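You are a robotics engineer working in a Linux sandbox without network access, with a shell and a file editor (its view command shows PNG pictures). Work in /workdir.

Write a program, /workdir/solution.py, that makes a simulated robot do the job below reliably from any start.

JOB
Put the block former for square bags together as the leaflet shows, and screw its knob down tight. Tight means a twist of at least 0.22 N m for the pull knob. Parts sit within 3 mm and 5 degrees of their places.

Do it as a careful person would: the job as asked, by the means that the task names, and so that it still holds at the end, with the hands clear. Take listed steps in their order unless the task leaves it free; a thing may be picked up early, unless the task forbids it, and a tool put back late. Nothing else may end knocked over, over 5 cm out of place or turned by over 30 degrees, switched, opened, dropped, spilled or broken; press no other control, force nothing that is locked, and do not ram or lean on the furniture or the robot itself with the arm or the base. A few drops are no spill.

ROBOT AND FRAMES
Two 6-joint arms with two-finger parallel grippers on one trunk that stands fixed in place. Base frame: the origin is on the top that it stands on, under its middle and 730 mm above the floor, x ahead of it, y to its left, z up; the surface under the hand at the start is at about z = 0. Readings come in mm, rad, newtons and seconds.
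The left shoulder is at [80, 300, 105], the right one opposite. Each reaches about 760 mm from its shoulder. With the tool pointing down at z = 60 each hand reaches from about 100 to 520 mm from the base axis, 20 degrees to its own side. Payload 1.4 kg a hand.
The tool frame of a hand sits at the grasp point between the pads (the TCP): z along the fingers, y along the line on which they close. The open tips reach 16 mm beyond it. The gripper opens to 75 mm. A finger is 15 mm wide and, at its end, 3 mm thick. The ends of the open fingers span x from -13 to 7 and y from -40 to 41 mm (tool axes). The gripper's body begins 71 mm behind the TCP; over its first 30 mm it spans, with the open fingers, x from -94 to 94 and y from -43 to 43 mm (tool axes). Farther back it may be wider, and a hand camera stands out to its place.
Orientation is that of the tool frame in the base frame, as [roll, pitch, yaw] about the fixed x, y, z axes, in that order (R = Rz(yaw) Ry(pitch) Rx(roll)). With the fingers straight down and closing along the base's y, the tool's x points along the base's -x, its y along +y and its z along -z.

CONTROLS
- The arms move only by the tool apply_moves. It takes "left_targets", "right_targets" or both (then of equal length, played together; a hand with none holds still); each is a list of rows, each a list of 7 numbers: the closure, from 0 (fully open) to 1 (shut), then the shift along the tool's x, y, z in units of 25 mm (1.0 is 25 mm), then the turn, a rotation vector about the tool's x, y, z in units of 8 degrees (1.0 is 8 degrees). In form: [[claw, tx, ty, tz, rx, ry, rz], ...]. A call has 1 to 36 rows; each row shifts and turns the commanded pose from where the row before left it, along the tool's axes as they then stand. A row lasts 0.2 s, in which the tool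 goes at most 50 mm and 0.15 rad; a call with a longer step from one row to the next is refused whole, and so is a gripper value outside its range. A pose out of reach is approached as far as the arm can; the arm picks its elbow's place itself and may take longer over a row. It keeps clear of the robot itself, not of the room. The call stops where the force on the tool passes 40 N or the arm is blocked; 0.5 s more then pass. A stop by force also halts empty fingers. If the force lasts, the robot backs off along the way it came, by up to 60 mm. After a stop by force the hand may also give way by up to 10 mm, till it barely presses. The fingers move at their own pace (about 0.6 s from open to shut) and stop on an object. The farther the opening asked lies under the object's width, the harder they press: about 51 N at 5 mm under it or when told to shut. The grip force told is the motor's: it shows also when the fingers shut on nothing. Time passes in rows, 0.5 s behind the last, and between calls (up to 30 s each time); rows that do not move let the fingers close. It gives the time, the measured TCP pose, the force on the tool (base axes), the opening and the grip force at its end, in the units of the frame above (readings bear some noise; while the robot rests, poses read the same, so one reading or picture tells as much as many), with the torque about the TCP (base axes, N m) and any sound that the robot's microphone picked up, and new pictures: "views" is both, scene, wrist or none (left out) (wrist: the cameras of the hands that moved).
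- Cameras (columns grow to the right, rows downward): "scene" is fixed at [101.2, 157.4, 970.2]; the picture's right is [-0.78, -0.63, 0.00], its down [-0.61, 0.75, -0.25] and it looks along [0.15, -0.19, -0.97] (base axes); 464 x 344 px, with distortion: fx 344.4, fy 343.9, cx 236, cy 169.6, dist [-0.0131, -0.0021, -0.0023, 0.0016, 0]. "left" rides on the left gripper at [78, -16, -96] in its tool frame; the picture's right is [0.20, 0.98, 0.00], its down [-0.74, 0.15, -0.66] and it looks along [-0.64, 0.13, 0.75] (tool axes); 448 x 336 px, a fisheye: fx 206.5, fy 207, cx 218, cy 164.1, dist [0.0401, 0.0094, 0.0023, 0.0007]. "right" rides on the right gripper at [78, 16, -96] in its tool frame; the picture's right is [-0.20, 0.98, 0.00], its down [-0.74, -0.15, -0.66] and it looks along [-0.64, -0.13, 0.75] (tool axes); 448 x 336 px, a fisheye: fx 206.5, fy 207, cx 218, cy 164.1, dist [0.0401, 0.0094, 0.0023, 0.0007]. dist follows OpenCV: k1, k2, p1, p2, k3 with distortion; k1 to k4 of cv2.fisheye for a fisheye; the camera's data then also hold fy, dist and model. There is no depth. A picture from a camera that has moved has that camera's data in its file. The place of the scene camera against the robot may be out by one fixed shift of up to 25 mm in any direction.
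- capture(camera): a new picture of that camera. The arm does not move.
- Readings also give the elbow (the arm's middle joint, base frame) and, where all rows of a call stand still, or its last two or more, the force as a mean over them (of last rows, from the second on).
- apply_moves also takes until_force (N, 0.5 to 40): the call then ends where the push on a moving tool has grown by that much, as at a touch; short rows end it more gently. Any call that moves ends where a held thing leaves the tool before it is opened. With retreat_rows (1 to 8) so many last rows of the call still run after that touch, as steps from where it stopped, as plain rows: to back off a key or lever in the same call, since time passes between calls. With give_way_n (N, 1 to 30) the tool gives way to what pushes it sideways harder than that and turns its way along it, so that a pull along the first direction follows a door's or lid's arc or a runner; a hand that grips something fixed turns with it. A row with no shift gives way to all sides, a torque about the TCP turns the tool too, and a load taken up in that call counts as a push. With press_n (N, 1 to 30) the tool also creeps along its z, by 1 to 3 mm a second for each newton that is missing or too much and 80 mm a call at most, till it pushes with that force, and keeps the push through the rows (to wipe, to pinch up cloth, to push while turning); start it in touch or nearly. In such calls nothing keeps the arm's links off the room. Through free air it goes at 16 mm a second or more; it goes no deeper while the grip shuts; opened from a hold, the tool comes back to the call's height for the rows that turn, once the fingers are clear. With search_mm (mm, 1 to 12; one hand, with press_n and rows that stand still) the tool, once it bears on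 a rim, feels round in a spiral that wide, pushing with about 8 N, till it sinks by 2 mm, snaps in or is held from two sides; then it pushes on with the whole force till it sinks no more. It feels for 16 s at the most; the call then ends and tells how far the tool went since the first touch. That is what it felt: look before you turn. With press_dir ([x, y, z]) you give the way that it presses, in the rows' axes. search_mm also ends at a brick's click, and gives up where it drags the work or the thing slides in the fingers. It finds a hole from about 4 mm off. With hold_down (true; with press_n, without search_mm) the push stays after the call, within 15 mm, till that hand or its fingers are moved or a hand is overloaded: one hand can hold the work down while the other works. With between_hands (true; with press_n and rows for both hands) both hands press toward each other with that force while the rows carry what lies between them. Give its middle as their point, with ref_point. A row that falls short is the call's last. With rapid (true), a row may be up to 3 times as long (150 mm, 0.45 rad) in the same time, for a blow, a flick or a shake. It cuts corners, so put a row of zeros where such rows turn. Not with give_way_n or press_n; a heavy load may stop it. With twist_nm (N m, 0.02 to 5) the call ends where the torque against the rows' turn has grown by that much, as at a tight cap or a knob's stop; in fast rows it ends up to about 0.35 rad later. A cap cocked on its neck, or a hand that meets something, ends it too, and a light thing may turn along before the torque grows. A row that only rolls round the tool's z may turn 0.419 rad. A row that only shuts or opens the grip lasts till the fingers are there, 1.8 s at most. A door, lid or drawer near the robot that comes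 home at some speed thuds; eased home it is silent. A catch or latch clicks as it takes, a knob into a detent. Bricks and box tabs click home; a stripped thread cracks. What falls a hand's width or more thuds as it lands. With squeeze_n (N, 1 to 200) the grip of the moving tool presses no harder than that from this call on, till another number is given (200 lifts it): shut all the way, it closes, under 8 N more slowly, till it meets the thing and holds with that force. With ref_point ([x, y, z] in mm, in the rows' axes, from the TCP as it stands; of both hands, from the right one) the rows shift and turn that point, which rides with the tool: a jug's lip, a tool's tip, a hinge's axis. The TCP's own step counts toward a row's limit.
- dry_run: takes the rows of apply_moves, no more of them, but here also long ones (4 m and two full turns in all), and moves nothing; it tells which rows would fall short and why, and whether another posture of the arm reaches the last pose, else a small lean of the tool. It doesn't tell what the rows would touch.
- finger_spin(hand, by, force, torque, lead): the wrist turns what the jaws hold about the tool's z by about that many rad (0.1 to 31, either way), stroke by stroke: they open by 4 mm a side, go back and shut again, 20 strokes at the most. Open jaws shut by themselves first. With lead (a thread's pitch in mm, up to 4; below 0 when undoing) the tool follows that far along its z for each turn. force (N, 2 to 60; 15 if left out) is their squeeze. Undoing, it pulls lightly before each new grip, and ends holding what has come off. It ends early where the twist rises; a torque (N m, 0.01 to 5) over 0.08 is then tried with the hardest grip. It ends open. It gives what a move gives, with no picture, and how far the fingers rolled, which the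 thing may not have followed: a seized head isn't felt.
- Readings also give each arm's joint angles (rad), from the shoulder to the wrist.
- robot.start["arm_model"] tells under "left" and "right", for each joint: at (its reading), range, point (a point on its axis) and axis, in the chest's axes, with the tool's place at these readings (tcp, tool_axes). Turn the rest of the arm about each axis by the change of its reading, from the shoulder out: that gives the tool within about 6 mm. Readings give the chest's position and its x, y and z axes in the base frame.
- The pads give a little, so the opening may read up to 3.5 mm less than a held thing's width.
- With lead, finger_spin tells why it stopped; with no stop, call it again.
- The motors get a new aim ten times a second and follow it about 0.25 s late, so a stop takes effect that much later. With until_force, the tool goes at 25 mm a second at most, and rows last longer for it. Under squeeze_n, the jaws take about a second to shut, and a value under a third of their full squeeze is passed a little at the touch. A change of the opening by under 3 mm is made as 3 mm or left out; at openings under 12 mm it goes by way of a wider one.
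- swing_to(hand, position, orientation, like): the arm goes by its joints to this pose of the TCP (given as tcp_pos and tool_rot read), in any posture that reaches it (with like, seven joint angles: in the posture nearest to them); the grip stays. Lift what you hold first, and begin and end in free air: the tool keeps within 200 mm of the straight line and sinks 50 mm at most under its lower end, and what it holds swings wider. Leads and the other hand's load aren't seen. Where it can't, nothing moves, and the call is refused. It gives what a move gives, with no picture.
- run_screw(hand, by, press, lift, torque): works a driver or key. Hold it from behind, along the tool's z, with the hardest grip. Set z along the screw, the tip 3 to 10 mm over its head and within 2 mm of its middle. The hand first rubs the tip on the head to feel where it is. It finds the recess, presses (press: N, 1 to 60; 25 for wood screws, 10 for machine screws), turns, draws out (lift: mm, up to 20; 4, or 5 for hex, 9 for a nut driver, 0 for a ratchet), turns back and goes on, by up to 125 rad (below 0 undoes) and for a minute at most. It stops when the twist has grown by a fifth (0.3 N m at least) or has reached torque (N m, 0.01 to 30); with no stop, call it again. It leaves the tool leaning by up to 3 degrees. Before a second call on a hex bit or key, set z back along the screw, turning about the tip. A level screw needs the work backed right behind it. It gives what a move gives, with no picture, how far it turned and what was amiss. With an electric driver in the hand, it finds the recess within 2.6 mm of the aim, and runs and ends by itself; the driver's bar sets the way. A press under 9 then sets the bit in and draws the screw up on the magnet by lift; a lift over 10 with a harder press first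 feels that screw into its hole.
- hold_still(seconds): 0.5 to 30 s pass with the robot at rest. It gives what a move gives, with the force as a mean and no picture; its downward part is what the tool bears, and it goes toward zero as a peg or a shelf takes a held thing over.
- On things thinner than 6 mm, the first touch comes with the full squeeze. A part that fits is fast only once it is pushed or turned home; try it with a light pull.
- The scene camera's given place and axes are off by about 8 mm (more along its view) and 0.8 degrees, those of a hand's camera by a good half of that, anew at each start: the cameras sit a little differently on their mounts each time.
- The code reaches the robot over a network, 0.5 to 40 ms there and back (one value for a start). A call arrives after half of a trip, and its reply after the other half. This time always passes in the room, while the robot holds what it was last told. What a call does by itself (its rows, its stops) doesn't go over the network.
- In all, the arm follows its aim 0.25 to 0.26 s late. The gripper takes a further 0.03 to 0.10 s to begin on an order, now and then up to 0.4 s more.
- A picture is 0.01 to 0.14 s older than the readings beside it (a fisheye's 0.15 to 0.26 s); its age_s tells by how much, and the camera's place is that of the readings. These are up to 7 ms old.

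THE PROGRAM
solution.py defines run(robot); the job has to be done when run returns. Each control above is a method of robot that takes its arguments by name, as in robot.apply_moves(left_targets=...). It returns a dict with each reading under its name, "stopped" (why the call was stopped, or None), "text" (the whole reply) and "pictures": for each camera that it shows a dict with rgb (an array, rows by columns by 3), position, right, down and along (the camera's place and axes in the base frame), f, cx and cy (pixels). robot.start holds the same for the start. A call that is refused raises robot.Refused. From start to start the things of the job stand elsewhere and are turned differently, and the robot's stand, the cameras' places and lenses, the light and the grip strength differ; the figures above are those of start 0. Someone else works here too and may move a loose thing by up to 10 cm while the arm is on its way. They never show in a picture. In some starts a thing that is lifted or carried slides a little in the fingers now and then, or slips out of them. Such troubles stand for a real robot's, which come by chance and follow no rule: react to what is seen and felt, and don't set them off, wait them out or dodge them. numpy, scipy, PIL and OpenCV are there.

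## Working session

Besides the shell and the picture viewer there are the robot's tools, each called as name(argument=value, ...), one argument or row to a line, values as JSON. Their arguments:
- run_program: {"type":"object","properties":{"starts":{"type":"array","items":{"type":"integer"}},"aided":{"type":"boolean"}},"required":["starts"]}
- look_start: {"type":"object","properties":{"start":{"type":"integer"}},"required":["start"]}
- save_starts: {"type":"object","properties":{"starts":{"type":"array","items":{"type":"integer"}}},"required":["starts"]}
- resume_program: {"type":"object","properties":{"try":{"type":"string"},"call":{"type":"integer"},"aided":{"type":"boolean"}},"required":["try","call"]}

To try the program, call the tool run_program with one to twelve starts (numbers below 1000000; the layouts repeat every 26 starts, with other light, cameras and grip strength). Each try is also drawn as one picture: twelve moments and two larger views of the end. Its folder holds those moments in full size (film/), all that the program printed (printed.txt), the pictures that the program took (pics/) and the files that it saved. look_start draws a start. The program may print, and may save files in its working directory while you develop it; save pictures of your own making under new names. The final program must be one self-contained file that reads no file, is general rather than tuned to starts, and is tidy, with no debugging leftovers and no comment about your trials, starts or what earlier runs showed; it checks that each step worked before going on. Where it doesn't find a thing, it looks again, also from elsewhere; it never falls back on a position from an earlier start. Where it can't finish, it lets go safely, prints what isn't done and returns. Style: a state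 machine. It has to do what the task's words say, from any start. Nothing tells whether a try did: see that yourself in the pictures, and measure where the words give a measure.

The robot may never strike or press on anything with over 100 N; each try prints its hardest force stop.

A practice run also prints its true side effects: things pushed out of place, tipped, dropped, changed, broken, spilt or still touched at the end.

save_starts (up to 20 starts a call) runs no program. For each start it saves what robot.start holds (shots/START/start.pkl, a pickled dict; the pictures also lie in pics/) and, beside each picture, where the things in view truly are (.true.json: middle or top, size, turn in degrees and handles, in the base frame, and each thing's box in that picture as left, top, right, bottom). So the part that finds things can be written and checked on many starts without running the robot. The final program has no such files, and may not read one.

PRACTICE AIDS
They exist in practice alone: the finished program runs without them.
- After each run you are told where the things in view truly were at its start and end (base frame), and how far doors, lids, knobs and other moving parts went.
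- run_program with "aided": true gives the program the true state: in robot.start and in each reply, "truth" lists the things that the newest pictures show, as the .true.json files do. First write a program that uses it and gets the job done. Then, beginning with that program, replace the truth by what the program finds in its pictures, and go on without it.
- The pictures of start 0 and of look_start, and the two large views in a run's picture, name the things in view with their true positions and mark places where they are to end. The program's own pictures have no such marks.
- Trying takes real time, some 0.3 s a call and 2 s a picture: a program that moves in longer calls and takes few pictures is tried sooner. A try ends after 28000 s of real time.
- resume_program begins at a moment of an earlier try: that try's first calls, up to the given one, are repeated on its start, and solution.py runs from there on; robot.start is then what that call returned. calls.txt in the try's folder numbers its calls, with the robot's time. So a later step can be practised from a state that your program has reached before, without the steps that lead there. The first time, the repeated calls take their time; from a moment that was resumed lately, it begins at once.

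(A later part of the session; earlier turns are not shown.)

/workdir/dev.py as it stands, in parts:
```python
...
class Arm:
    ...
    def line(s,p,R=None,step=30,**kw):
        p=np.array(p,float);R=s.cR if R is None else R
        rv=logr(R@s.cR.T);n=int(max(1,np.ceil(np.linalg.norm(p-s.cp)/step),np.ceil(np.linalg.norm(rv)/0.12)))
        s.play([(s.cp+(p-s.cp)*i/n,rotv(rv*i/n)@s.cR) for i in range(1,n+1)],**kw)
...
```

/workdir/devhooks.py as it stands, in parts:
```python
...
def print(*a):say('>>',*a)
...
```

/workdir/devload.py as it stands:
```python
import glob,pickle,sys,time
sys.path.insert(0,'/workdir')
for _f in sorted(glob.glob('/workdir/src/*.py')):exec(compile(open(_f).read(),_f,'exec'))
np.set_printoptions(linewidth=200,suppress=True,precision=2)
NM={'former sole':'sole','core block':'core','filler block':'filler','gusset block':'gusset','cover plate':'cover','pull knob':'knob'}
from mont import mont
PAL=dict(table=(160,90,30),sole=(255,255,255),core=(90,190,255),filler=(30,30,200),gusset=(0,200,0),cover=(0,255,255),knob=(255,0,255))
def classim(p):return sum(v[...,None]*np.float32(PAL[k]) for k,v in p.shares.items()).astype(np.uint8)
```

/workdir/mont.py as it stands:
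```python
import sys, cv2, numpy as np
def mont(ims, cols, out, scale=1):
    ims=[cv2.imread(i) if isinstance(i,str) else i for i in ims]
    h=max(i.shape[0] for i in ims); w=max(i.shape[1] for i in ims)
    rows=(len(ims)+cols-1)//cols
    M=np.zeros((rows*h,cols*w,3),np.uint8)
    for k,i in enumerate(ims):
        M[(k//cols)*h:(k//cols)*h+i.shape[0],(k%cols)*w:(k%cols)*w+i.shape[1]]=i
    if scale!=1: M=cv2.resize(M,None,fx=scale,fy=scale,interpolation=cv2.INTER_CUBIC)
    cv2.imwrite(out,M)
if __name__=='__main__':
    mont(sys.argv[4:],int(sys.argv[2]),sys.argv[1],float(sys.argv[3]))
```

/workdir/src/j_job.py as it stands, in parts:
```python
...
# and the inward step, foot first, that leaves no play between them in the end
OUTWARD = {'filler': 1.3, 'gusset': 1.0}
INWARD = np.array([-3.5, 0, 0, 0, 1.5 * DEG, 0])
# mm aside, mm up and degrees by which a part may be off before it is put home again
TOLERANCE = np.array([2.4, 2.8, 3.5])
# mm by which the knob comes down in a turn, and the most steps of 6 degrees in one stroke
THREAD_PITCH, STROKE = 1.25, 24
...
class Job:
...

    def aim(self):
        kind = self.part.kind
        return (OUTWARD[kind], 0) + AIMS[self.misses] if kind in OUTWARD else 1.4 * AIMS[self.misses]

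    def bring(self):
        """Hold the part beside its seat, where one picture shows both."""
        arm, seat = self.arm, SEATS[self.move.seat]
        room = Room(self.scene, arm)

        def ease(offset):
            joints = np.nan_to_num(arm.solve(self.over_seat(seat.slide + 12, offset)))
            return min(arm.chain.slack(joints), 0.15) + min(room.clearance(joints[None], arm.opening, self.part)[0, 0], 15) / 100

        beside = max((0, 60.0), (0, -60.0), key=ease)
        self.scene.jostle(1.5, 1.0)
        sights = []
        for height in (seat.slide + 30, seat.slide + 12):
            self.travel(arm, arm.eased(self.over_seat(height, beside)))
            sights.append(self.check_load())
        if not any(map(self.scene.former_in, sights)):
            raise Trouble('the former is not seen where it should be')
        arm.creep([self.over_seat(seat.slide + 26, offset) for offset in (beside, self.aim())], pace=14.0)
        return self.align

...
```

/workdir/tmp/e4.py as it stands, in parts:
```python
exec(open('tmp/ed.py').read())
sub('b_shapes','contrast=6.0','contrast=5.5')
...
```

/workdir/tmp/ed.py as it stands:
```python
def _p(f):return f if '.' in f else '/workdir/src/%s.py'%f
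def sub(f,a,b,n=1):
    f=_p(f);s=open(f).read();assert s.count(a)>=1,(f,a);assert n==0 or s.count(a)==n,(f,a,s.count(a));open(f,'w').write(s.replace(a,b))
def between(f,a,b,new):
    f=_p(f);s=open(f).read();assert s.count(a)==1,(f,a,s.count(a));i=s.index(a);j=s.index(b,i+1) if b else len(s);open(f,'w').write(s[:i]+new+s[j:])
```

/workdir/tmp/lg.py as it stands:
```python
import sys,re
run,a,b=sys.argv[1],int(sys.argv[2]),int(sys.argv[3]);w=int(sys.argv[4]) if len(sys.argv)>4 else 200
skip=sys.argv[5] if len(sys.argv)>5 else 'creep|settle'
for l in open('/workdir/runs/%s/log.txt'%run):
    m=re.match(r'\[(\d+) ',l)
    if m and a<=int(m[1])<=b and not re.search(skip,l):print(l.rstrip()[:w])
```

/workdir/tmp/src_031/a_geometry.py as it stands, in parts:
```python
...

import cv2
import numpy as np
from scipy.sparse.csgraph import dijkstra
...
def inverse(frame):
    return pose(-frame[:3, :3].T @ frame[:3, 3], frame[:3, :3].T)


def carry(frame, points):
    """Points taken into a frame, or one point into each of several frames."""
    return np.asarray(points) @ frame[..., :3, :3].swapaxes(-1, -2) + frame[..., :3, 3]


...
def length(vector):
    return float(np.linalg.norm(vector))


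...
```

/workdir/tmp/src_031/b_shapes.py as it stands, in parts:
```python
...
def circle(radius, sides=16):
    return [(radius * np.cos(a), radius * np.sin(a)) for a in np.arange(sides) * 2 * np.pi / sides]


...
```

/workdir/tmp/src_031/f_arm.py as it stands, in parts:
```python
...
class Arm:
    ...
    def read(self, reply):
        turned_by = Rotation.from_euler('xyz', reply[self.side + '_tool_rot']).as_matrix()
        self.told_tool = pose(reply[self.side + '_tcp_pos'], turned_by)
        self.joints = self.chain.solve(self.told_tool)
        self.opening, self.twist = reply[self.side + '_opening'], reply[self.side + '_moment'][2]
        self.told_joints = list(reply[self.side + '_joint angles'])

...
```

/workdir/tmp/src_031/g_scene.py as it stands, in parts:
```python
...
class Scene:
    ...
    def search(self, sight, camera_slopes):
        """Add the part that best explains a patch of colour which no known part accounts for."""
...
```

```bash
cd /workdir && cat tmp/ins2.py; python3 tmp/ins2.py 028 031 032 | tail -40 | cut -c1-200
```

```text
import sys,re,glob,pickle,numpy as np
np.set_printoptions(precision=2,suppress=True,linewidth=200)
rows=[]
for run in sorted(sum([glob.glob('/workdir/runs/%s*'%a) for a in sys.argv[1:]],[])):
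    J={j['call']:j for j in pickle.load(open(run+'/joints.pkl','rb'))}
    L=open(run+'/log.txt').read().split('\n');kind='';last=None
    for i,l in enumerate(L):
        m=re.search(r'>> the (\w+) hand takes the (\w+)',l)
        if m:kind=m[1][0]+m[2][:3];first=True
        m=re.search(r'est \[(.*?)\] yaw (\S+) \| true \[(.*?)\] yaw (\S+) tilt (\S+)',l)
        if m:last=(np.array(m[1].split(),float),float(m[2]),np.array(m[3].split(),float),m[4],m[5])
        if 'STATE insert' in l or 'STATE start_thread' in l:
            j=i+1;cr=[]
            while 'STATE' not in L[j]:
                if 'creep' in L[j]:cr.append(L[j].split('creep ')[1])
                j+=1
            c=int(l.split()[0][1:])
            if first and last:rows.append((kind[1:],J[c]['after'][2]-.24,run[-2:],c,kind[0],'MISS' if 'try_again' in L[j] else 'ok  ',J[c]['after'][[1,3,4]],last,cr[0].split()[2] if cr else ''))
            first=False
for r in sorted(rows,key=lambda r:r[:2]):print(r[0],'bend %.2f'%r[1],*r[2:7],'est',r[7][0][:2],r[7][1],'true',r[7][2][:2],*r[7][3:],r[8])
gus bend 1.64 80 296 l ok   [-0.39  1.2   1.28] est [22.3  0.6] -0.0 true [22.   0.6] 1 1 -0.9,-0.1,0.6
gus bend 1.64 74 225 l ok   [-0.41  1.28  1.21] est [22.4 -0.1] 0.0 true [22.7 -0.1] 0 1 -0.1,0.2,-1.3
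gus bend 1.64 86 311 r ok   [-0.4   1.27  1.18] est [22.6 -0.1] 0.1 true [22.8  0.7] 0 0 -0.6,0.3,0.8
gus bend 1.75 86 347 l ok   [-0.13  0.85  1.4 ] est [22.1 -0.7] 0.8 true [21.   0.2] 0 0 0.9,2.8,-0.5
kno bend 0.88 66 515 l MISS [0.46 1.38 1.22] est [ 0.3 -0.2] -30.8 true [-0.  -0.9] -41 3 0.4,1,-1.2
kno bend 0.90 76 550 r ok   [0.44 1.28 1.71] est [0.2 0. ] -60.2 true [-0.   0.1] 15 3 0.2,-0.5,1.6
kno bend 0.92 76 419 r ok   [0.43 1.25 1.69] est [-0.5 -0.4] -59.1 true [-1.  -0.9] 13 3 -1.9,-0.2,2.6
kno bend 1.00 90 420 l MISS [0.38 1.24 1.16] est [ 0.6 -0.1] -60.5 true [ 0.8 -1.4] 25 3 -0.3,-0.8,1.2
kno bend 1.04 70 506 l ok   [0.32 1.3  1.17] est [-0.5  0.3] -60.6 true [-0.8  0.2] -13 2 0.1,0.5,-1.8
kno bend 1.08 70 592 l ok   [0.29 1.21 1.65] est [-0.5 -0.3] -0.8 true [-0.6 -0.8] 47 2 -1.4,-0.6,0.4
kno bend 1.11 74 398 r MISS [0.3  1.26 1.62] est [-0.2  0.1] -29.4 true [0.1 0.1] -46 2 1.3,-0.3,0.3
kno bend 1.12 86 437 l ok   [0.29 1.26 1.53] est [ 0.7 -0.5] -0.6 true [-0.9 -0.9] -14 2 -0.9,-0.7,0.4
kno bend 1.14 81 423 r ok   [0.27 1.26 1.78] est [0.2 0.2] -89.7 true [-0.3 -0.8] -14 3 -0.3,-0.5,-0.7
kno bend 1.14 74 408 r ok   [0.28 1.23 1.61] est [-0.1  0.2] -29.1 true [1.1 0. ] -48 3 -0.8,0.4,-0.4
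kno bend 1.15 71 532 l ok   [0.28 1.05 1.62] est [-0.3  0.4] 30.2 true [-0.9  0.1] 78 3 0.2,-0,-2
kno bend 1.16 88 545 l ok   [0.25 1.21 1.58] est [0.2 0.3] 59.7 true [ 0.2 -0.8] -14 2 0.7,0.4,0.3
kno bend 1.18 62 504 l ok   [0.23 1.2  1.62] est [ 0.6 -0.1] 59.4 true [-0.  -0.9] -13 3 -0.3,0.4,-1.9
kno bend 1.27 75 397 r ok   [0.17 1.15 1.48] est [ 0.4 -0.2] -29.7 true [ 0.8 -0.8] 46 3 -0.2,-0.5,-0.1
kno bend 1.29 72 398 l ok   [0.14 1.17 1.38] est [0.6 0.1] -30.5 true [ 1.  -0.3] -74 3 -1.2,-0.2,-1.5
kno bend 1.31 60 399 l ok   [0.16 1.07 1.49] est [ 0.  -0.4] -0.7 true [-1.  -1.1] 18 2 -0.7,-0.2,0.7
kno bend 1.33 78 377 l ok   [0.11 1.25 1.35] est [ 0.6 -0.3] -30.7 true [ 1.1 -1. ] 48 4 -0,0.4,2
kno bend 1.34 87 422 r ok   [0.1  1.26 1.71] est [0.  0.6] -58.9 true [0.1 0.9] 70 2 0.1,0.3,-0.2
kno bend 1.34 61 385 r ok   [0.11 1.35 1.79] est [0.5 0.2] -89.9 true [-0.2  0.2] 16 2 -0.1,-0.9,1.9
kno bend 1.40 57 445 l ok   [0.03 1.2  1.34] est [-0.4 -0.4] -30.9 true [-0.9 -0.1] 20 3 1,-0.1,2.3
kno bend 1.40 77 476 l ok   [0.05 1.25 1.63] est [ 0.  -0.4] 29.6 true [-0.3 -0.9] -13 2 -0.6,-0.7,-1
kno bend 1.41 83 372 l ok   [0.02 1.19 1.35] est [-0.5  0.3] -30.4 true [-2.  1.] 19 3 -0.2,0.3,2.6
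kno bend 1.42 84 388 r ok   [0.01 1.29 1.88] est [ 0.7 -0.2] -89.2 true [ 0.8 -0.9] 71 2 -2.2,0.7,0.4
kno bend 1.42 68 463 r ok   [0.03 1.14 1.5 ] est [-0.3 -0.6] -29.9 true [ 0.7 -1.1] 76 3 -0.7,0.1,1.3
kno bend 1.45 82 465 r ok   [-0.02  1.22  1.82] est [ 0.3 -0. ] -59.3 true [1.1 1. ] -48 3 0.1,-0.4,-0
kno bend 1.45 73 448 l ok   [-0.    1.16  1.62] est [-0.5 -0.1] 29.9 true [-1.1 -0.7] 73 3 -0.5,-0.4,0.3
kno bend 1.45 63 697 l MISS [-0.    1.29  1.33] est [0.5 0. ] -30.8 true [-1. -0.] -7 3 0.4,0.2,0.3
kno bend 1.46 59 402 l ok   [-0.01  1.31  1.34] est [0.6 0.5] -60.9 true [0.5 1. ] -9 2 1.7,0.5,-1.1
kno bend 1.46 89 428 l ok   [-0.02  1.2   1.45] est [0.5 0.1] -0.8 true [0. 0.] -12 3 -1.2,-0.3,-0.6
kno bend 1.47 56 431 r ok   [-0.04  1.2   1.8 ] est [0.4 0.6] -59.4 true [0.1 1. ] -73 3 -0.5,0.2,-1.2
kno bend 1.48 85 424 l ok   [-0.03  1.19  1.72] est [-0.   0.1] 29.3 true [-0.4 -0.8] 81 3 -0.2,-0.4,-1.6
kno bend 1.50 80 381 l ok   [-0.04  1.14  1.62] est [0.4 0.7] 29.7 true [1.3 0.8] 44 4 1.2,0.5,0.7
kno bend 1.51 54 486 l ok   [-0.06  1.2   1.69] est [0.6 0.1] 59.7 true [0.1 0.1] 75 3 -0.2,-0.4,0.1
kno bend 1.52 91 467 l ok   [-0.08  1.27  1.31] est [-0.2 -0.1] -30.5 true [-1. -0.] -12 3 -0.1,-0.3,0.5
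kno bend 1.53 65 390 l ok   [-0.08  1.28  1.34] est [-0.3 -0.3] -30.6 true [ 0.1 -0. ] -13 2 -0.1,-0.7,-0.7
kno bend 1.60 79 419 l ok   [-0.14  1.21  1.2 ] est [-0.3  0.5] -30.4 true [-1. -0.] 16 3 0.1,-0.4,-0.8
```

```bash
cd /workdir && cat > tmp/ins3.py <<'EOF'
import sys,re,glob,pickle,numpy as np
import matplotlib;matplotlib.use('Agg')
import matplotlib.pyplot as plt
rows=[]
for run in sorted(sum([glob.glob('/workdir/runs/%s*'%a) for a in sys.argv[1:]],[])):
    L=open(run+'/log.txt').read().split('\n');kind='';last=None
    for i,l in enumerate(L):
        m=re.search(r'>> the (\w+) hand takes the (\w+)',l)
        if m:kind=m[2][:3];first=True
        m=re.search(r'est \[(.*?)\] yaw (\S+) \| true \[(.*?)\] yaw (\S+) tilt (\S+)',l)
        if m:last=(np.array(m[1].split(),float),float(m[2]),np.array(m[3].split(),float),m[4],m[5])
        if 'STATE insert' in l:
            j=i+1
            while 'STATE' not in L[j]:j+=1
            if last and last[0][2]>50 or kind in('cov','cor'):
                s=np.sign(last[0][0]) if kind in('fil','gus') else 1
                rows.append((kind,first,'try_again' in L[j],s*last[0][:2],s*last[2][:2]))
            first=False
fig,ax=plt.subplots(2,4,figsize=(16,8))
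for k,kind in enumerate(('cor','fil','gus','cov')):
    R=[r for r in rows if r[0]==kind];F=[r for r in R if r[1]]
    d=np.array([r[4]-r[3] for r in R])
    print(kind,'first tries',len(F),'missed',sum(r[2] for r in F),'| later',len(R)-len(F),'missed',sum(r[2] for r in R if not r[1]),'true-est',d.mean(0).round(2),d.std(0).round(2))
    for a,i in((ax[0,k],3),(ax[1,k],4)):
        for r in R:a.plot(*(r[i]+np.random.randn(2)*.03),'rx' if r[2] else 'g.')
        a.set_title(kind+(' est' if i==3 else ' true'));a.set_aspect('equal');a.grid()
plt.tight_layout();plt.savefig('/workdir/tmp/ins3.png',dpi=70)
EOF
python3 tmp/ins3.py 025 028 031 032
```

```text
Traceback (most recent call last):
  File "/workdir/tmp/ins3.py", line 2, in <module>
    import matplotlib;matplotlib.use('Agg')
    ^^^^^^^^^^^^^^^^^
ModuleNotFoundError: No module named 'matplotlib'
```

```bash
cd /workdir && python3 - <<'EOF'
s=open('tmp/ins3.py').read()
s=s.replace("import matplotlib;matplotlib.use('Agg')\nimport matplotlib.pyplot as plt\n","import cv2\n")
s=s[:s.index("fig,ax=")]+'''im=np.full((640,1280,3),255,np.uint8)
for k,kind in enumerate(('cor','fil','gus','cov')):
    R=[r for r in rows if r[0]==kind];F=[r for r in R if r[1]]
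    d=np.array([r[4]-r[3] for r in R])
    print(kind,'first tries',len(F),'missed',sum(r[2] for r in F),'| later',len(R)-len(F),'missed',sum(r[2] for r in R if not r[1]),'true-est',d.mean(0).round(2),d.std(0).round(2))
    c={'fil':36,'gus':22}.get(kind,0)
    for j,i in enumerate((3,4)):
        o=np.array([160+320*k,160+320*j])
        for g in range(-3,4):
            col=(120,)*3 if g==0 else (220,)*3
            cv2.line(im,(int(o[0]+45*g),int(o[1]-140)),(int(o[0]+45*g),int(o[1]+140)),col);cv2.line(im,(int(o[0]-140),int(o[1]+45*g)),(int(o[0]+140),int(o[1]+45*g)),col)
        cv2.putText(im,'%s %s x0=%d'%(kind,('est','true')[j],c),(int(o[0]-150),int(o[1]-145)),0,.5,(0,0,0))
        for r in R:
            p=o+45*(r[i]-(c,0)+np.random.randn(2)*.04)*(1,-1)
            cv2.circle(im,(int(p[0]),int(p[1])),3,(0,0,255) if r[2] else (0,170,0),-1)
cv2.imwrite('/workdir/tmp/ins3.png',im)
'''
open('tmp/ins3.py','w').write(s)
EOF
python3 tmp/ins3.py 025 028 031 032
```

```text
cor first tries 50 missed 10 | later 18 missed 8 true-est [0.51 0.08] [1.41 0.47]
fil first tries 95 missed 14 | later 34 missed 19 true-est [-0.31  0.05] [0.54 0.55]
gus first tries 97 missed 17 | later 24 missed 7 true-est [-0.24 -0.01] [0.54 0.57]
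cov first tries 48 missed 1 | later 1 missed 0 true-est [-0.17  0.29] [0.57 0.58]
```

View /workdir/tmp/ins3.png

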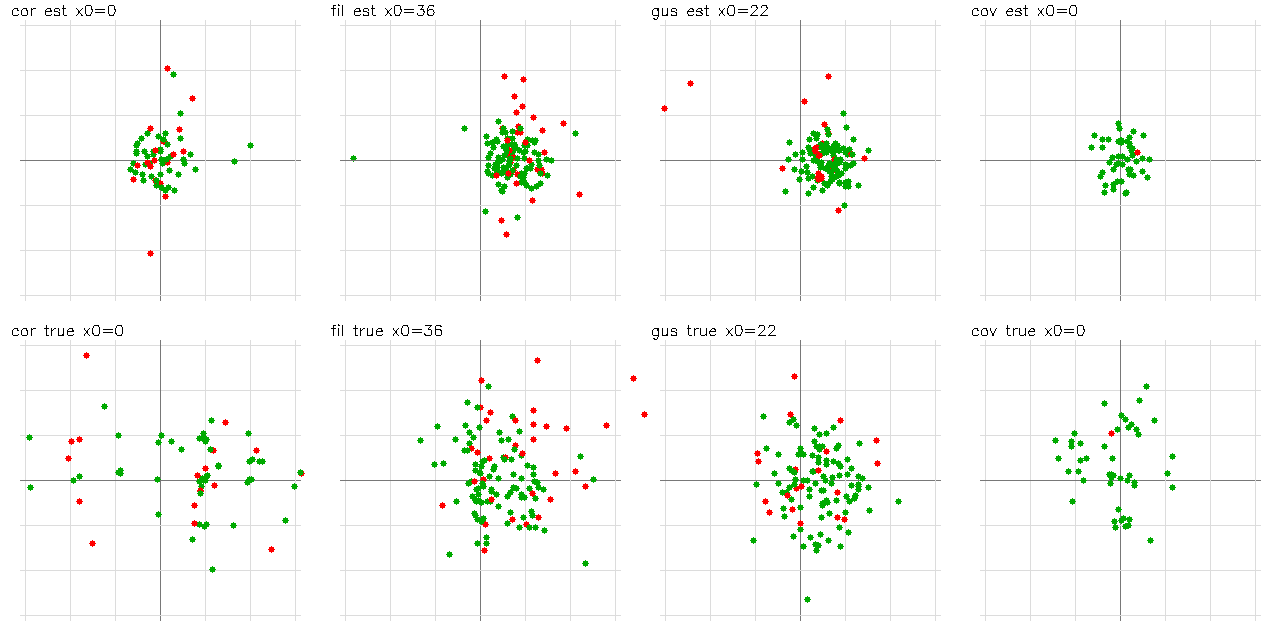

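```bash
cd /workdir && cat > tmp/cb.py <<'EOF'
import sys,re,glob,pickle,numpy as np
exec(open('/workdir/devload.py').read())
np.set_printoptions(precision=2,suppress=True,linewidth=200)
out={}
for run in sorted(sum([glob.glob('/workdir/runs/%s*'%a) for a in sys.argv[1:]],[])):
    L=open(run+'/log.txt').read().split('\n');kind=''
    for i,l in enumerate(L):
        m=re.search(r'>> the (\w+) hand takes the (\w+)',l)
        if m:kind=m[2];side=m[1];first=True
        m=re.search(r'\] look (\d+)',l)
        if m:n=int(m[1])
        if ('STATE insert' in l or 'STATE start_thread' in l) and first:
            first=False
            f=run+'/look_%03d.pkl'%n
            try:D=pickle.load(open(f,'rb'))
            except Exception:continue
            cam=D['camera'];P=D['parts'];T=D['truth']
            held=[p for p in P if p[2]][0]
            an={'core':'sole','cover':'core','knob':'cover','filler':'core','gusset':'filler'}[kind]
            hm=carry(cam@held[1],SHAPES[kind].centre)
            a=min([p for p in P if p[3] and p[0]==an],key=lambda p:length(carry(cam@p[1],SHAPES[an].centre)-hm))
            am=carry(cam@a[1],SHAPES[an].centre)
            def tr(k,m):
                c=[t for t in T if NM.get(t['name'])==k]
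                return np.array(min(c,key=lambda t:length(m-t['centre']))['centre']) if c else None
            th,ta=tr(kind,hm),tr(an,am)
            if th is None or ta is None:continue
            tool=cam@inverse(D['mount']);fw=-tool[:3,0]*(1,1,0);fw/=length(fw);R=np.array([fw,np.cross(UP,fw),UP])
            d=R@((th-ta)-(hm-am))
            if length(d)<6:out.setdefault((kind,side),[]).append(np.r_[d,np.degrees(np.arccos(-tool[2,2])),(R@(cam@held[1])[:3,2])[:2]*57*np.sign((cam@held[1])[2,2])])
for k,v in sorted(out.items()):print(k,len(v),'mean',np.mean(v,0),'sd',np.std(v,0))
EOF
OMP_NUM_THREADS=1 python3 tmp/cb.py 025 028 031 032
```

```text
('core', 'left') 39 mean [ 1.11  0.09 -3.08 28.73  0.07  0.03] sd [0.95 0.43 0.53 1.99 0.21 0.2 ]
('core', 'right') 11 mean [ 1.5  -0.17 -3.04 30.58  0.05  0.01] sd [0.66 0.37 0.49 3.04 0.2  0.11]
('cover', 'left') 15 mean [ 0.06  0.46  0.1  17.51 -0.29  0.09] sd [0.5  0.6  0.42 4.86 0.23 0.25]
('cover', 'right') 33 mean [ 0.42 -0.31  0.02 16.87 -0.12  0.04] sd [0.48 0.5  0.43 2.91 0.17 0.22]
('filler', 'left') 63 mean [ 0.04 -0.01 -0.82 27.85 -0.03  0.03] sd [0.59 0.73 0.45 2.15 0.2  0.12]
('filler', 'right') 32 mean [ 0.38 -0.54 -1.07 29.97 -0.07  0.02] sd [0.69 0.78 0.43 4.32 0.19 0.15]
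('gusset', 'left') 58 mean [ 0.08 -0.08 -0.85 28.13 -0.06 -0.03] sd [0.61 0.63 0.5  2.38 0.25 0.18]
('gusset', 'right') 41 mean [ 0.22 -0.39 -1.01 28.57 -0.03  0.13] sd [0.58 0.5  0.59 3.35 0.28 0.26]
('knob', 'left') 31 mean [-0.5  -0.24 -0.26 18.13 -0.15 -0.04] sd [0.68 0.36 0.45 3.52 0.3  0.18]
('knob', 'right') 17 mean [-0.42  0.36 -0.11 16.03 -0.19 -0.09] sd [0.66 0.34 0.62 1.64 0.38 0.23]
```

```bash
cd /workdir && sed -e 's/np.r_\[d,np.degrees.*$/np.r_[R@(th-hm),R@(ta-am),carry(inverse(tool),hm)])/' tmp/cb.py > tmp/cb2.py && OMP_NUM_THREADS=1 python3 tmp/cb2.py 025 028 031 032 | cut -c1-170; ls runs/032_start88/dbg_02*; grep -n "look" runs/032_start88/log.txt | sed -n 14,26p | cut -c1-200
```

```text
('core', 'left') 39 mean [ 3.02 -0.02 -2.48  1.91 -0.11  0.6  18.42 -0.1  32.88] sd [3.83 5.91 0.54 4.1  5.84 0.08 1.57 0.19 3.14]
('core', 'right') 11 mean [-0.69 -6.3  -2.46 -2.19 -6.12  0.59 19.35  0.22 30.93] sd [4.26 6.99 0.46 4.36 6.81 0.05 2.69 0.12 1.41]
('cover', 'left') 15 mean [ 2.24  1.03 -0.8   2.18  0.57 -0.9   3.49 -0.1  12.73] sd [3.12 7.1  0.52 3.13 7.41 0.44 1.4  0.13 1.32]
('cover', 'right') 33 mean [-0.81 -1.85 -0.94 -1.23 -1.54 -0.96  3.31  0.17 12.6 ] sd [4.35 6.32 0.52 4.33 6.1  0.34 1.2  0.09 0.99]
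('filler', 'left') 63 mean [ 2.23  1.28 -1.47  2.18  1.28 -0.64 15.83 -0.04 33.94] sd [3.91 6.63 0.47 3.91 6.48 0.42 2.08 0.19 3.18]
('filler', 'right') 32 mean [-1.29 -1.68 -1.74 -1.67 -1.14 -0.66 17.78  0.15 33.38] sd [4.04 6.86 0.6  4.   7.   0.41 3.76 0.25 3.85]
('gusset', 'left') 58 mean [ 2.82  0.73 -1.57  2.74  0.81 -0.71 16.91 -0.08 33.75] sd [3.97 6.96 0.44 4.06 6.94 0.4  4.2  0.22 5.16]
('gusset', 'right') 41 mean [-0.16 -1.81 -1.69 -0.38 -1.43 -0.67 17.35  0.07 33.69] sd [3.87 6.   0.51 3.74 5.97 0.35 4.17 0.25 5.29]
('knob', 'left') 31 mean [ 1.17 -0.32 -0.78  1.67 -0.08 -0.52  2.01  0.25  6.5 ] sd [4.44 6.41 0.54 4.47 6.38 0.35 1.6  0.17 1.37]
('knob', 'right') 17 mean [ 0.56 -1.08 -0.73  0.99 -1.43 -0.62  0.56 -0.18  6.4 ] sd [4.47 6.74 0.6  4.37 6.71 0.36 2.32 0.13 1.3 ]
runs/032_start88/dbg_020.jpg
runs/032_start88/dbg_021.jpg
runs/032_start88/dbg_022.jpg
runs/032_start88/dbg_023.jpg
runs/032_start88/dbg_024.jpg
runs/032_start88/dbg_025.jpg
runs/032_start88/dbg_026.jpg
runs/032_start88/dbg_027.jpg
runs/032_start88/dbg_028.jpg
runs/032_start88/dbg_029.jpg
18:[42 t102] look 13 l cor s0.90 c0.92 u5, sol s0.78 c0.96 u2 
21:[45 t108] look 14 l cor s0.89 c0.92 u4, sol s0.77 c0.96 u1 
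24:[53 t117] look 15 l sol* s0.82 c0.97 u0, cor s0.89 c0.91 u8 
26:[55 t120] look 16 l sol* s0.82 c0.96 u0 
30:[63 t130] look 17 l cor s0.90 c0.91 u5, sol= s0.75 c0.95 u0 
35:[66 t135] look 18 l cor s0.87 c0.91 u5, sol= s0.83 c0.92 u1 
38:[69 t140] look 19 l cor s0.83 c0.89 u4, sol= s0.77 c0.88 u2 
41:[77 t149] look 20 l cor* s0.77 c0.86 u1, sol= s0.79 c0.89 u1 
43:[79 t152] look 21 l cor* s0.79 c0.90 u0, sol= s0.68 c0.93 u1 est [ -4.5 -61.5 141.1] yaw -0.6 | true [ -3.5 -60.3 139. ] yaw 0 tilt 1
44:[81 t155] look 22 l cor* s0.79 c0.91 u0, sol= s0.67 c0.94 u3 est [ -0.7 -59.9 123.3] yaw -0.1 | true [  0.3 -59.2 121. ] yaw 0 tilt 0
49:[88 t166] look 23 l cor* s0.76 c0.90 u0, sol= s0.89 c0.94 u1 est [ -0.1   0.2 117.2] yaw 0.2 | true [  1.    0.2 114. ] yaw 1 tilt 0
53:[103 t186] look 24 l cor* s0.78 c0.89 u0, sol= s0.78 c0.79 u5 est [-6.3 -0.1 -5.9] yaw -0.5 | true [ 1.   0.3 -7. ] yaw 0 tilt 0
58:[113 t200] look 25 l cor* s0.78 c0.89 u0, sol= s0.67 c0.93 u2 est [  1.3 -60.2 144.1] yaw 0.9 | true [  2.4 -59.7 141. ] yaw 1 tilt 0
```

```bash
cd /workdir && python3 - <<'EOF'
import cv2,pickle,numpy as np
a=cv2.imread('runs/032_start88/dbg_023.jpg');b=cv2.imread('runs/032_start88/dbg_019.jpg')
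print(a.shape)
c=np.hstack([a[230:600,260:640],b[200:570,260:640]])
cv2.imwrite('tmp/v.png',cv2.resize(c,None,fx=1.8,fy=1.8,interpolation=cv2.INTER_CUBIC))
T=pickle.load(open('runs/032_start88/look_019.pkl','rb'))['truth']
for t in T:print(t)
EOF
```

```text
(672, 896, 3)
{'name': 'former sole', 'centre': [273.0, 12.0, 63.0], 'size': [139.0, 50.0, 125.0], 'yaw': 74.0, 'tilt': 0, 'foot_top_z': [0.0, 125.0]}
{'name': 'core block', 'centre': [190.0, 113.0, 50.0], 'size': [54.0, 50.0, 100.0], 'yaw': -149.0, 'tilt': 0, 'foot_top_z': [0.0, 100.0]}
{'name': 'filler block', 'centre': [456.0, 280.0, 50.0], 'size': [32.0, 50.0, 100.0], 'yaw': 11.0, 'tilt': 0, 'foot_top_z': [0.0, 100.0]}
{'name': 'gusset block', 'centre': [104.0, -82.0, 50.0], 'size': [26.0, 50.0, 100.0], 'yaw': 155.0, 'tilt': 0, 'foot_top_z': [0.0, 100.0]}
{'name': 'filler block', 'centre': [161.0, -125.0, 50.0], 'size': [32.0, 50.0, 100.0], 'yaw': -6.0, 'tilt': 0, 'foot_top_z': [0.0, 100.0]}
{'name': 'gusset block', 'centre': [45.0, 137.0, 50.0], 'size': [26.0, 50.0, 100.0], 'yaw': 1.0, 'tilt': 0, 'foot_top_z': [0.0, 100.0]}
{'name': 'cover plate', 'centre': [337.0, -119.0, 6.0], 'size': [139.0, 50.0, 12.0], 'yaw': -160.0, 'tilt': 0, 'foot_top_z': [0.0, 12.0]}
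{'name': 'leaflet', 'centre': [462.0, -261.0, 133.0], 'size': [420.0, 193.0, 265.0], 'yaw': -134.0, 'tilt': 0, 'foot_top_z': [0.0, 265.0]}
```

View /workdir/tmp/v.png

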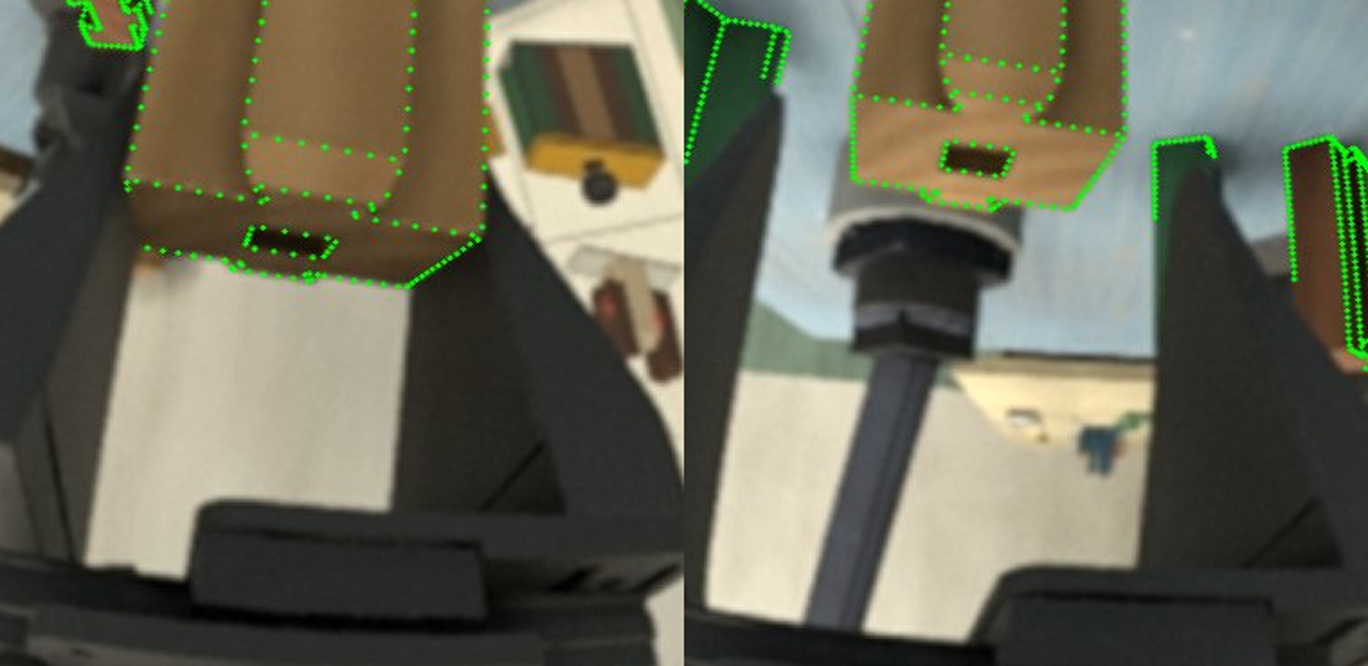

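```bash
cd /workdir && cat > /tmp/e1.py <<'EOF'
exec(open('tmp/ed.py').read())
sub('j_job', "OUTWARD = {'filler': 1.3, 'gusset': 1.0}", "OUTWARD = {'filler': 1.0, 'gusset': 1.2}")
sub('j_job', """INWARD = np.array([-3.5, 0, 0, 0, 1.5 * DEG, 0])
""", """INWARD = np.array([-3.5, 0, 0, 0, 1.5 * DEG, 0])
# mm by which the held core seems nearer to the camera than it is
CORE_ALLOWANCE = 1.2
""")
between('j_job', "    def aim(self):", "    def bring(self):", """    def aim(self):
        kind, toward_camera = self.part.kind, (self.seat_turn @ inverse(self.part.frame))[:2, 0]
        if kind in OUTWARD:
            return AIMS[self.misses] + (OUTWARD[kind], 0)
        return 1.4 * AIMS[self.misses] + CORE_ALLOWANCE * toward_camera * (kind == 'core')

""")
EOF
python3 /tmp/e1.py; python3 tmp/lg.py 032_start88 63 276 230 'STATE (bring|align)|creep True|settle' | cut -c1-230 | sed -n 8,50p
```

```text
[69 t140] look 19 l cor s0.83 c0.89 u4, sol= s0.77 c0.88 u2
[77 t149] look 20 l cor* s0.77 c0.86 u1, sol= s0.79 c0.89 u1
[79 t152] look 21 l cor* s0.79 c0.90 u0, sol= s0.68 c0.93 u1 est [ -4.5 -61.5 141.1] yaw -0.6 | true [ -3.5 -60.3 139. ] yaw 0 tilt 1
[81 t155] look 22 l cor* s0.79 c0.91 u0, sol= s0.67 c0.94 u3 est [ -0.7 -59.9 123.3] yaw -0.1 | true [  0.3 -59.2 121. ] yaw 0 tilt 0
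[88 t166] look 23 l cor* s0.76 c0.90 u0, sol= s0.89 c0.94 u1 est [ -0.1   0.2 117.2] yaw 0.2 | true [  1.    0.2 114. ] yaw 1 tilt 0
[88 t166] STATE insert
[102 t185]   creep False 10 1.6,1.4,0.4 1.2,1.2,0.2 1.9,1.7,0.7 0.2,0.6,-1.3 0.6,2,-1.1 1.2,1.6,-1.1 1.5,1.9,1.3 0.4,0.5,1.2 0.7,0.6,3.4 1.4,1.1,7.6
[103 t186] look 24 l cor* s0.78 c0.89 u0, sol= s0.78 c0.79 u5 est [-6.3 -0.1 -5.9] yaw -0.5 | true [ 1.   0.3 -7. ] yaw 0 tilt 0
[103 t186]   inserted core left 0.7 misses 0
[103 t186] STATE try_again
[113 t200] look 25 l cor* s0.78 c0.89 u0, sol= s0.67 c0.93 u2 est [  1.3 -60.2 144.1] yaw 0.9 | true [  2.4 -59.7 141. ] yaw 1 tilt 0
[115 t202] look 26 l cor* s0.80 c0.91 u0, sol= s0.68 c0.93 u2 est [ -2.2 -61.2 125.5] yaw -0.0 | true [ -0.5 -60.6 122.9] yaw 0 tilt 0
[127 t224] look 27 l cor* s0.79 c0.91 u0, sol= s0.88 c0.94 u3 est [ -0.4   0.8 118.5] yaw 0.2 | true [  0.6   1.1 116. ] yaw 1 tilt 0
[130 t229] look 28 l cor* s0.76 c0.90 u0, sol= s0.89 c0.94 u0 est [  0.3   0.1 117.7] yaw 0.1 | true [  0.8   0.1 115. ] yaw 0 tilt 0
[130 t229] STATE insert
[144 t248]   creep False 10 0.3,0.3,-0.6 1,1.1,-0.4 0.6,0.7,-1 1.3,1.8,-1.4 -0.3,0.4,0.1 0,0.4,1.5 0.5,0.4,1.9 0.7,1,0.4 1.2,0.9,2.9 1.4,1,7.6
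[145 t249] look 29 l cor* s0.78 c0.89 u0, sol= s0.79 c0.79 u5 est [-6.4 -0.  -5.9] yaw -0.3 | true [ 1.   0.3 -7. ] yaw 0 tilt 0
[145 t249]   inserted core left 0.7 misses 1
[145 t249] STATE try_again
[155 t263] look 30 l cor* s0.79 c0.90 u0, sol= s0.70 c0.94 u2 est [  4.4 -61.8 144. ] yaw 0.2 | true [  5.7 -60.9 141.9] yaw 1 tilt 0
[157 t265] look 31 l cor* s0.81 c0.91 u0, sol= s0.70 c0.94 u3 est [ -0.8 -59.7 124.9] yaw -0.3 | true [  1.  -59.1 121.9] yaw 0 tilt 0
[164 t277] look 32 l cor* s0.78 c0.91 u0, sol= s0.90 c0.93 u4 est [ -0.3   2.4 119. ] yaw 0.4 | true [  0.8   3.2 116. ] yaw 1 tilt 0
[173 t295] look 33 l cor* s0.79 c0.91 u0, sol= s0.90 c0.94 u1 est [  0.7   1.4 117. ] yaw -0.1 | true [  1.4   1.3 114. ] yaw 0 tilt 0
[173 t295] STATE insert
[187 t314]   creep False 10 1,1,0.8 1,0.9,-0.9 1.1,0.9,-1.4 1.1,0.8,-2.1 0.9,0.7,-0.2 0.9,0.9,0.2 1,0.4,0.6 1.4,0.9,0.6 1.4,0.9,3.1 1.1,0.5,7.7
[188 t315] look 34 l cor* s0.80 c0.92 u0, sol= s0.78 c0.82 u5 est [-6.1  0.1 -6.1] yaw -0.4 | true [ 1.   0.3 -7. ] yaw 0 tilt 0
[188 t315]   inserted core left 0.7 misses 2
[188 t315] STATE try_again
[198 t329] look 35 l cor* s0.80 c0.91 u0, sol= s0.69 c0.94 u2 est [  3.2 -63.4 145.2] yaw 0.3 | true [  4.8 -62.2 142.9] yaw 1 tilt 0
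[200 t331] look 36 l cor* s0.82 c0.91 u0, sol= s0.72 c0.93 u4 est [  1.2 -61.9 126.5] yaw -0.6 | true [  3.6 -61.6 123.8] yaw 0 tilt 0
[210 t349] look 37 l cor* s0.78 c0.91 u0, sol= s0.88 c0.95 u2 est [ -0.9  -0.  116.5] yaw 0.8 | true [  0.5  -0.  114. ] yaw 1 tilt 0
[218 t365] look 38 l cor* s0.79 c0.92 u0, sol= s0.91 c0.94 u1 est [  0.1  -0.8 116.9] yaw 0.1 | true [  0.8  -1.  114. ] yaw 1 tilt 0
[218 t365] STATE insert
[232 t385]   creep False 10 0.2,1.5,-0.8 1.4,1.2,-0.7 1.3,1.5,0.2 0.8,1.2,0.4 1,1,-1.8 0.9,0.9,0.1 0.7,1.1,-0.7 1.2,0.9,0.3 1.4,0.4,3.1 1.1,-0.1,7.6
[233 t385] look 39 l cor* s0.78 c0.90 u0, sol= s0.73 c0.79 u6 est [-5.8  0.  -6.1] yaw -0.6 | true [-0.2  1.  -7. ] yaw 0 tilt 0
[233 t385]   inserted core left 0.8 misses 3
[233 t385] STATE try_again
[243 t400] look 40 l cor* s0.81 c0.91 u0, sol= s0.72 c0.94 u2 est [  4.2 -61.8 142.3] yaw 0.1 | true [  5.  -60.2 139.8] yaw 1 tilt 0
[245 t402] look 41 l cor* s0.82 c0.91 u0, sol= s0.70 c0.94 u4 est [  0.8 -61.5 125.4] yaw -0.4 | true [  3.2 -60.8 122.8] yaw 0 tilt 0
[255 t420] look 42 l cor* s0.78 c0.91 u0, sol= s0.90 c0.93 u3 est [  0.8   1.7 117.3] yaw 0.4 | true [  1.8   2.3 115. ] yaw 1 tilt 0
[257 t424] look 43 l cor* s0.80 c0.91 u0, sol= s0.89 c0.93 u0 est [  2.    0.3 116.7] yaw 0.4 | true [  2.3   0.4 114. ] yaw 1 tilt 1
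[257 t424] STATE insert
[271 t442]   creep False 10 -0.5,0.7,1.1 -0.8,0.2,1.2 -0.3,0.9,0.2 -0.7,-0,0.3 0.3,-0.2,-0 1,-0.3,1.9 0.6,0.1,-1.6 1,-0.4,0.2 1.3,-0.3,3.4 0.8,-0.6,7.9
```

```bash
cd /workdir && python3 - <<'EOF'
import cv2,pickle,numpy as np
a=cv2.imread('runs/032_start88/dbg_024.jpg');b=cv2.imread('runs/032_start88/dbg_023.jpg')
c=np.hstack([a[0:370,260:640],b[0:370,260:640]])
cv2.imwrite('tmp/v.png',cv2.resize(c,None,fx=1.6,fy=1.6,interpolation=cv2.INTER_CUBIC))
EOF
python3 tmp/lg.py 032_start88 271 290 230 'STATE (bring|align)|creep True|settle' | cut -c1-230; cat src/d_vision.py | sed -n 95,227p
```

```text
[271 t442]   creep False 10 -0.5,0.7,1.1 -0.8,0.2,1.2 -0.3,0.9,0.2 -0.7,-0,0.3 0.3,-0.2,-0 1,-0.3,1.9 0.6,0.1,-1.6 1,-0.4,0.2 1.3,-0.3,3.4 0.8,-0.6,7.9
[272 t443] look 44 l cor* s0.77 c0.88 u0, sol= s0.73 c0.77 u6 est [-4.7 -0.3 -6.2] yaw -1.0 | true [ 1.   0.3 -7. ] yaw 0 tilt 0
[272 t443]   inserted core left 0.9 misses 4
[272 t443] STATE release
[276 t449] look 45 l cor= s0.80 c0.92 u2, sol= s0.83 c0.84 u2
[276 t449]   MISFIT ccor[1.8, 0.3, 0.6] | TRUE cor(0,0,56|0)
[276 t449] STATE plan
[276 t449] >> the right hand takes the filler to its seat
[276 t449] STATE approach
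[280 t460] look 46 r gus s0.78 c0.98 u11, fil s0.90 c0.93 u2, cor= s0.86 c0.88 u4, sol= s0.55 c0.74 u2
[280 t460] STATE grasp
[283 t467] look 47 r gus s0.76 c0.98 u8, fil s0.86 c0.93 u1, cor= s0.89 c0.89 u5, sol= FAIL s0.39 c0.59 u1
        high = np.clip(pixels.max(0) + pad + 3, 0, (self.width, self.height)).astype(int)
        return slice(low[1], high[1]), slice(low[0], high[0])

    def silhouette(self, shape, frame, pad):
        """A window round a shape, and the shape's distance at each of its pixels."""
        window = self.window(shape, frame, pad)
        return window, self.depth_map([(shape, frame)], window)[window]

    def depth_map(self, bodies, window=(slice(0, 10 ** 4),) * 2):
        depth = np.full((self.height, self.width), np.inf)
        for shape, frame in bodies:
            part = tuple(slice(max(a.start, b.start), min(a.stop, b.stop))
                         for a, b in zip(window, self.window(shape, frame, 0)))
            rays = self.pixel_rays[part]
            if rays.size:
                found = shape.entry(-frame[:3, :3].T @ frame[:3, 3], rays.reshape(-1, 3) @ frame[:3, :3])
                depth[part] = np.minimum(depth[part], found.reshape(rays.shape[:2]))
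        return depth


def sample(image, pixels):
    grid = pixels.astype(np.float32).reshape(len(pixels), -1, 2)
    values = cv2.remap(image, grid[..., 0], grid[..., 1], cv2.INTER_LINEAR, borderMode=cv2.BORDER_REPLICATE)
    return values.reshape(pixels.shape[:-1] + image.shape[2:])


def hit_distance(rays, bodies, grow=0.0):
    """How far rays from the camera go before they meet one of the (shape, pose) bodies."""
    nearest = np.full(len(rays), np.inf)
    for shape, frame in bodies:
        centre = carry(frame, shape.centre)
        size = np.linalg.norm(rays, axis=1)
        close = np.linalg.norm(np.cross(rays, centre), axis=1) < (shape.radius + grow + 1) * size
        if close.any():
            eye = -frame[:3, :3].T @ frame[:3, 3]
            nearest[close] = np.minimum(nearest[close], shape.entry(eye, rays[close] @ frame[:3, :3], grow))
    return nearest


class EdgeView:
    """The edge points of a shape that a camera sees, with their pixels, normals and weights."""

    def __init__(self, picture, shape, frame, others):
        points, along = carry(frame, shape.points), shape.along @ frame[:3, :3].T
        pixels = picture.project(points)
        tangent = (picture.project(points + 0.5 * along) - pixels) / 0.5
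        scale = np.linalg.norm(tangent, axis=1)
        seen = picture.inside(pixels) & (scale > 0.12)
        seen[seen] = hit_distance(points[seen], [(shape, frame)], -0.12) > 1
        aside = np.cross(points[seen], along[seen])
        aside *= 0.2 / np.linalg.norm(aside, axis=1, keepdims=True)
        outline = seen.copy()
        outline[seen] = np.isinf(np.maximum(*[hit_distance(points[seen] + side * aside, [(shape, frame)])
                                              for side in (1, -1)]))
        if shape.outline_only:
            seen &= outline
        seen[seen] = hit_distance(points[seen], others, -0.1) > 1
        seen[seen] = hit_distance(points[seen], others, 1.5) > 1 - 4 / np.linalg.norm(points[seen], axis=1)
        self.local, self.pixels, self.outline = shape.points[seen], pixels[seen], outline[seen]
        self.tangent = tangent[seen] / scale[seen, None]
        self.normal = np.stack([-self.tangent[:, 1], self.tangent[:, 0]], 1)
        offset = self.pixels[None] - self.pixels[:, None]
        across = np.abs((offset * self.normal[:, None]).sum(2))
        beside = np.abs((offset * self.tangent[:, None]).sum(2)) < 0.5 + 1.5 * scale[seen][None]
        parallel, owner = np.abs(self.tangent @ self.tangent.T), shape.owner[seen]
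        rival = beside & (owner[None] != owner[:, None]) & (parallel > 0.85) & ((across > 0.35) | (parallel < 0.997))
        room = np.where(rival, across, 99).min(1, initial=99)
        self.room = np.where(self.outline, np.maximum(room, 6), room)
        self.weight = np.where(room > 2.5, 1, np.where(self.outline, 0.4, 0.04)) * np.minimum(scale[seen], 1.3)


def find_steps(image, view, reach):
    """Offset along its normal, and strength, of the colour step nearest each edge point."""
    offsets = np.arange(-reach - 1.5, reach + 1.6, 0.5)
    lines = view.pixels[:, None] + offsets[None, :, None] * view.normal[:, None]
    profile = sum(sample(image, lines + side * view.tangent[:, None]) for side in (-1.0, 0.0, 1.0)) / 3
    profile = profile.reshape(len(lines), len(offsets), -1)
    slope = np.linalg.norm(profile[:, 4:] + profile[:, 3:-1] - profile[:, 1:-3] - profile[:, :-4], axis=2) / 2
    where = offsets[3:-3]
    left, mid, right = slope[:, :-2], slope[:, 1:-1], slope[:, 2:]
    width = np.clip(0.5 * view.room, 1.0, 0.7 * reach)[:, None]
    merit = np.where((mid >= left) & (mid > right), mid * np.exp(-0.5 * (where / width) ** 2), 0)
    best = merit.argmax(1)
    pick = np.arange(len(best)), best
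    bend = np.minimum(left[pick] - 2 * mid[pick] + right[pick], -1e-6)
    found = where[best] + 0.5 * np.clip(0.5 * (left[pick] - right[pick]) / bend, -1, 1)
    return found, np.where(merit[pick] > 0, mid[pick], 0)


def edge_slopes(picture, frame, local, normal):
    """How each edge pixel moves along its normal with a step of the shape, in the shape's axes."""
    points = carry(frame, local)
    pixels = picture.project(points)
    push = np.stack([((picture.project(points + 0.05 * axis) - pixels) * normal).sum(1) / 0.05
                     for axis in frame[:3, :3].T], 1)
    return np.hstack([push, np.cross(local, push)]), pixels


class Match:
    """The pose of a shape that best fits the edges in a picture, near a guess of known spread."""

    def __init__(self, picture, shape, guess, spread, start, others, reaches):
        self.frame, self.support, self.surprise = start, 0.0, 0.0
        self.range = length(carry(start, shape.centre))
        prior = np.linalg.inv(spread)
        for reach in reaches:
            self.view = view = EdgeView(picture, shape, self.frame, others)
            if view.weight.sum() < 3:
                return
            offset, strength = find_steps(picture.tones, view, reach)
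            found = view.pixels + offset[:, None] * view.normal
            self.clarity = strength ** 2 / (strength ** 2 + shape.contrast ** 2)
            for sweep in range(3):
                slopes, pixels = edge_slopes(picture, self.frame, view.local, view.normal)
                self.miss = miss = ((found - pixels) * view.normal).sum(1)
                width = max(0.4, reach / (2.5 + 1.5 * sweep))
                weight = view.weight * self.clarity / (1 + (miss / width) ** 2) / max(0.5, reach / 4) ** 2
                information, pull = slopes.T @ (slopes * weight[:, None]), slopes.T @ (weight * miss)
                home = step_between(self.frame, guess)
                self.frame = self.frame @ nudge(np.linalg.solve(information + prior, pull + prior @ home))
        counts = view.weight * np.where(view.outline, 1, 0.5)
        expected = np.where(view.outline, 1, 0.25 + 0.75 * self.clarity)
        self.support = counts @ (self.clarity / (1 + (miss / 0.8) ** 4)) / (counts @ expected)
        sight_line = self.frame[:3, :3].T @ carry(self.frame, shape.centre)
        floor = np.diag(np.r_[np.full(3, 0.0012 * self.range), np.full(3, (0.1 + 0.001 * self.range) * DEG)] ** 2)
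        floor[:3, :3] += np.outer(sight_line, sight_line) * 0.004 ** 2
        soften = np.linalg.inv(np.eye(6) + information @ floor)
        self.information, self.rest = soften @ information, soften @ -prior @ step_between(self.frame, guess)
        self.pull = self.pull_toward(guess)
        self.surprise = step_between(guess, self.frame) @ np.linalg.solve(spread + floor, step_between(guess, self.frame))

    def pull_toward(self, frame):
        return self.rest + self.information @ step_between(frame, self.frame)
```

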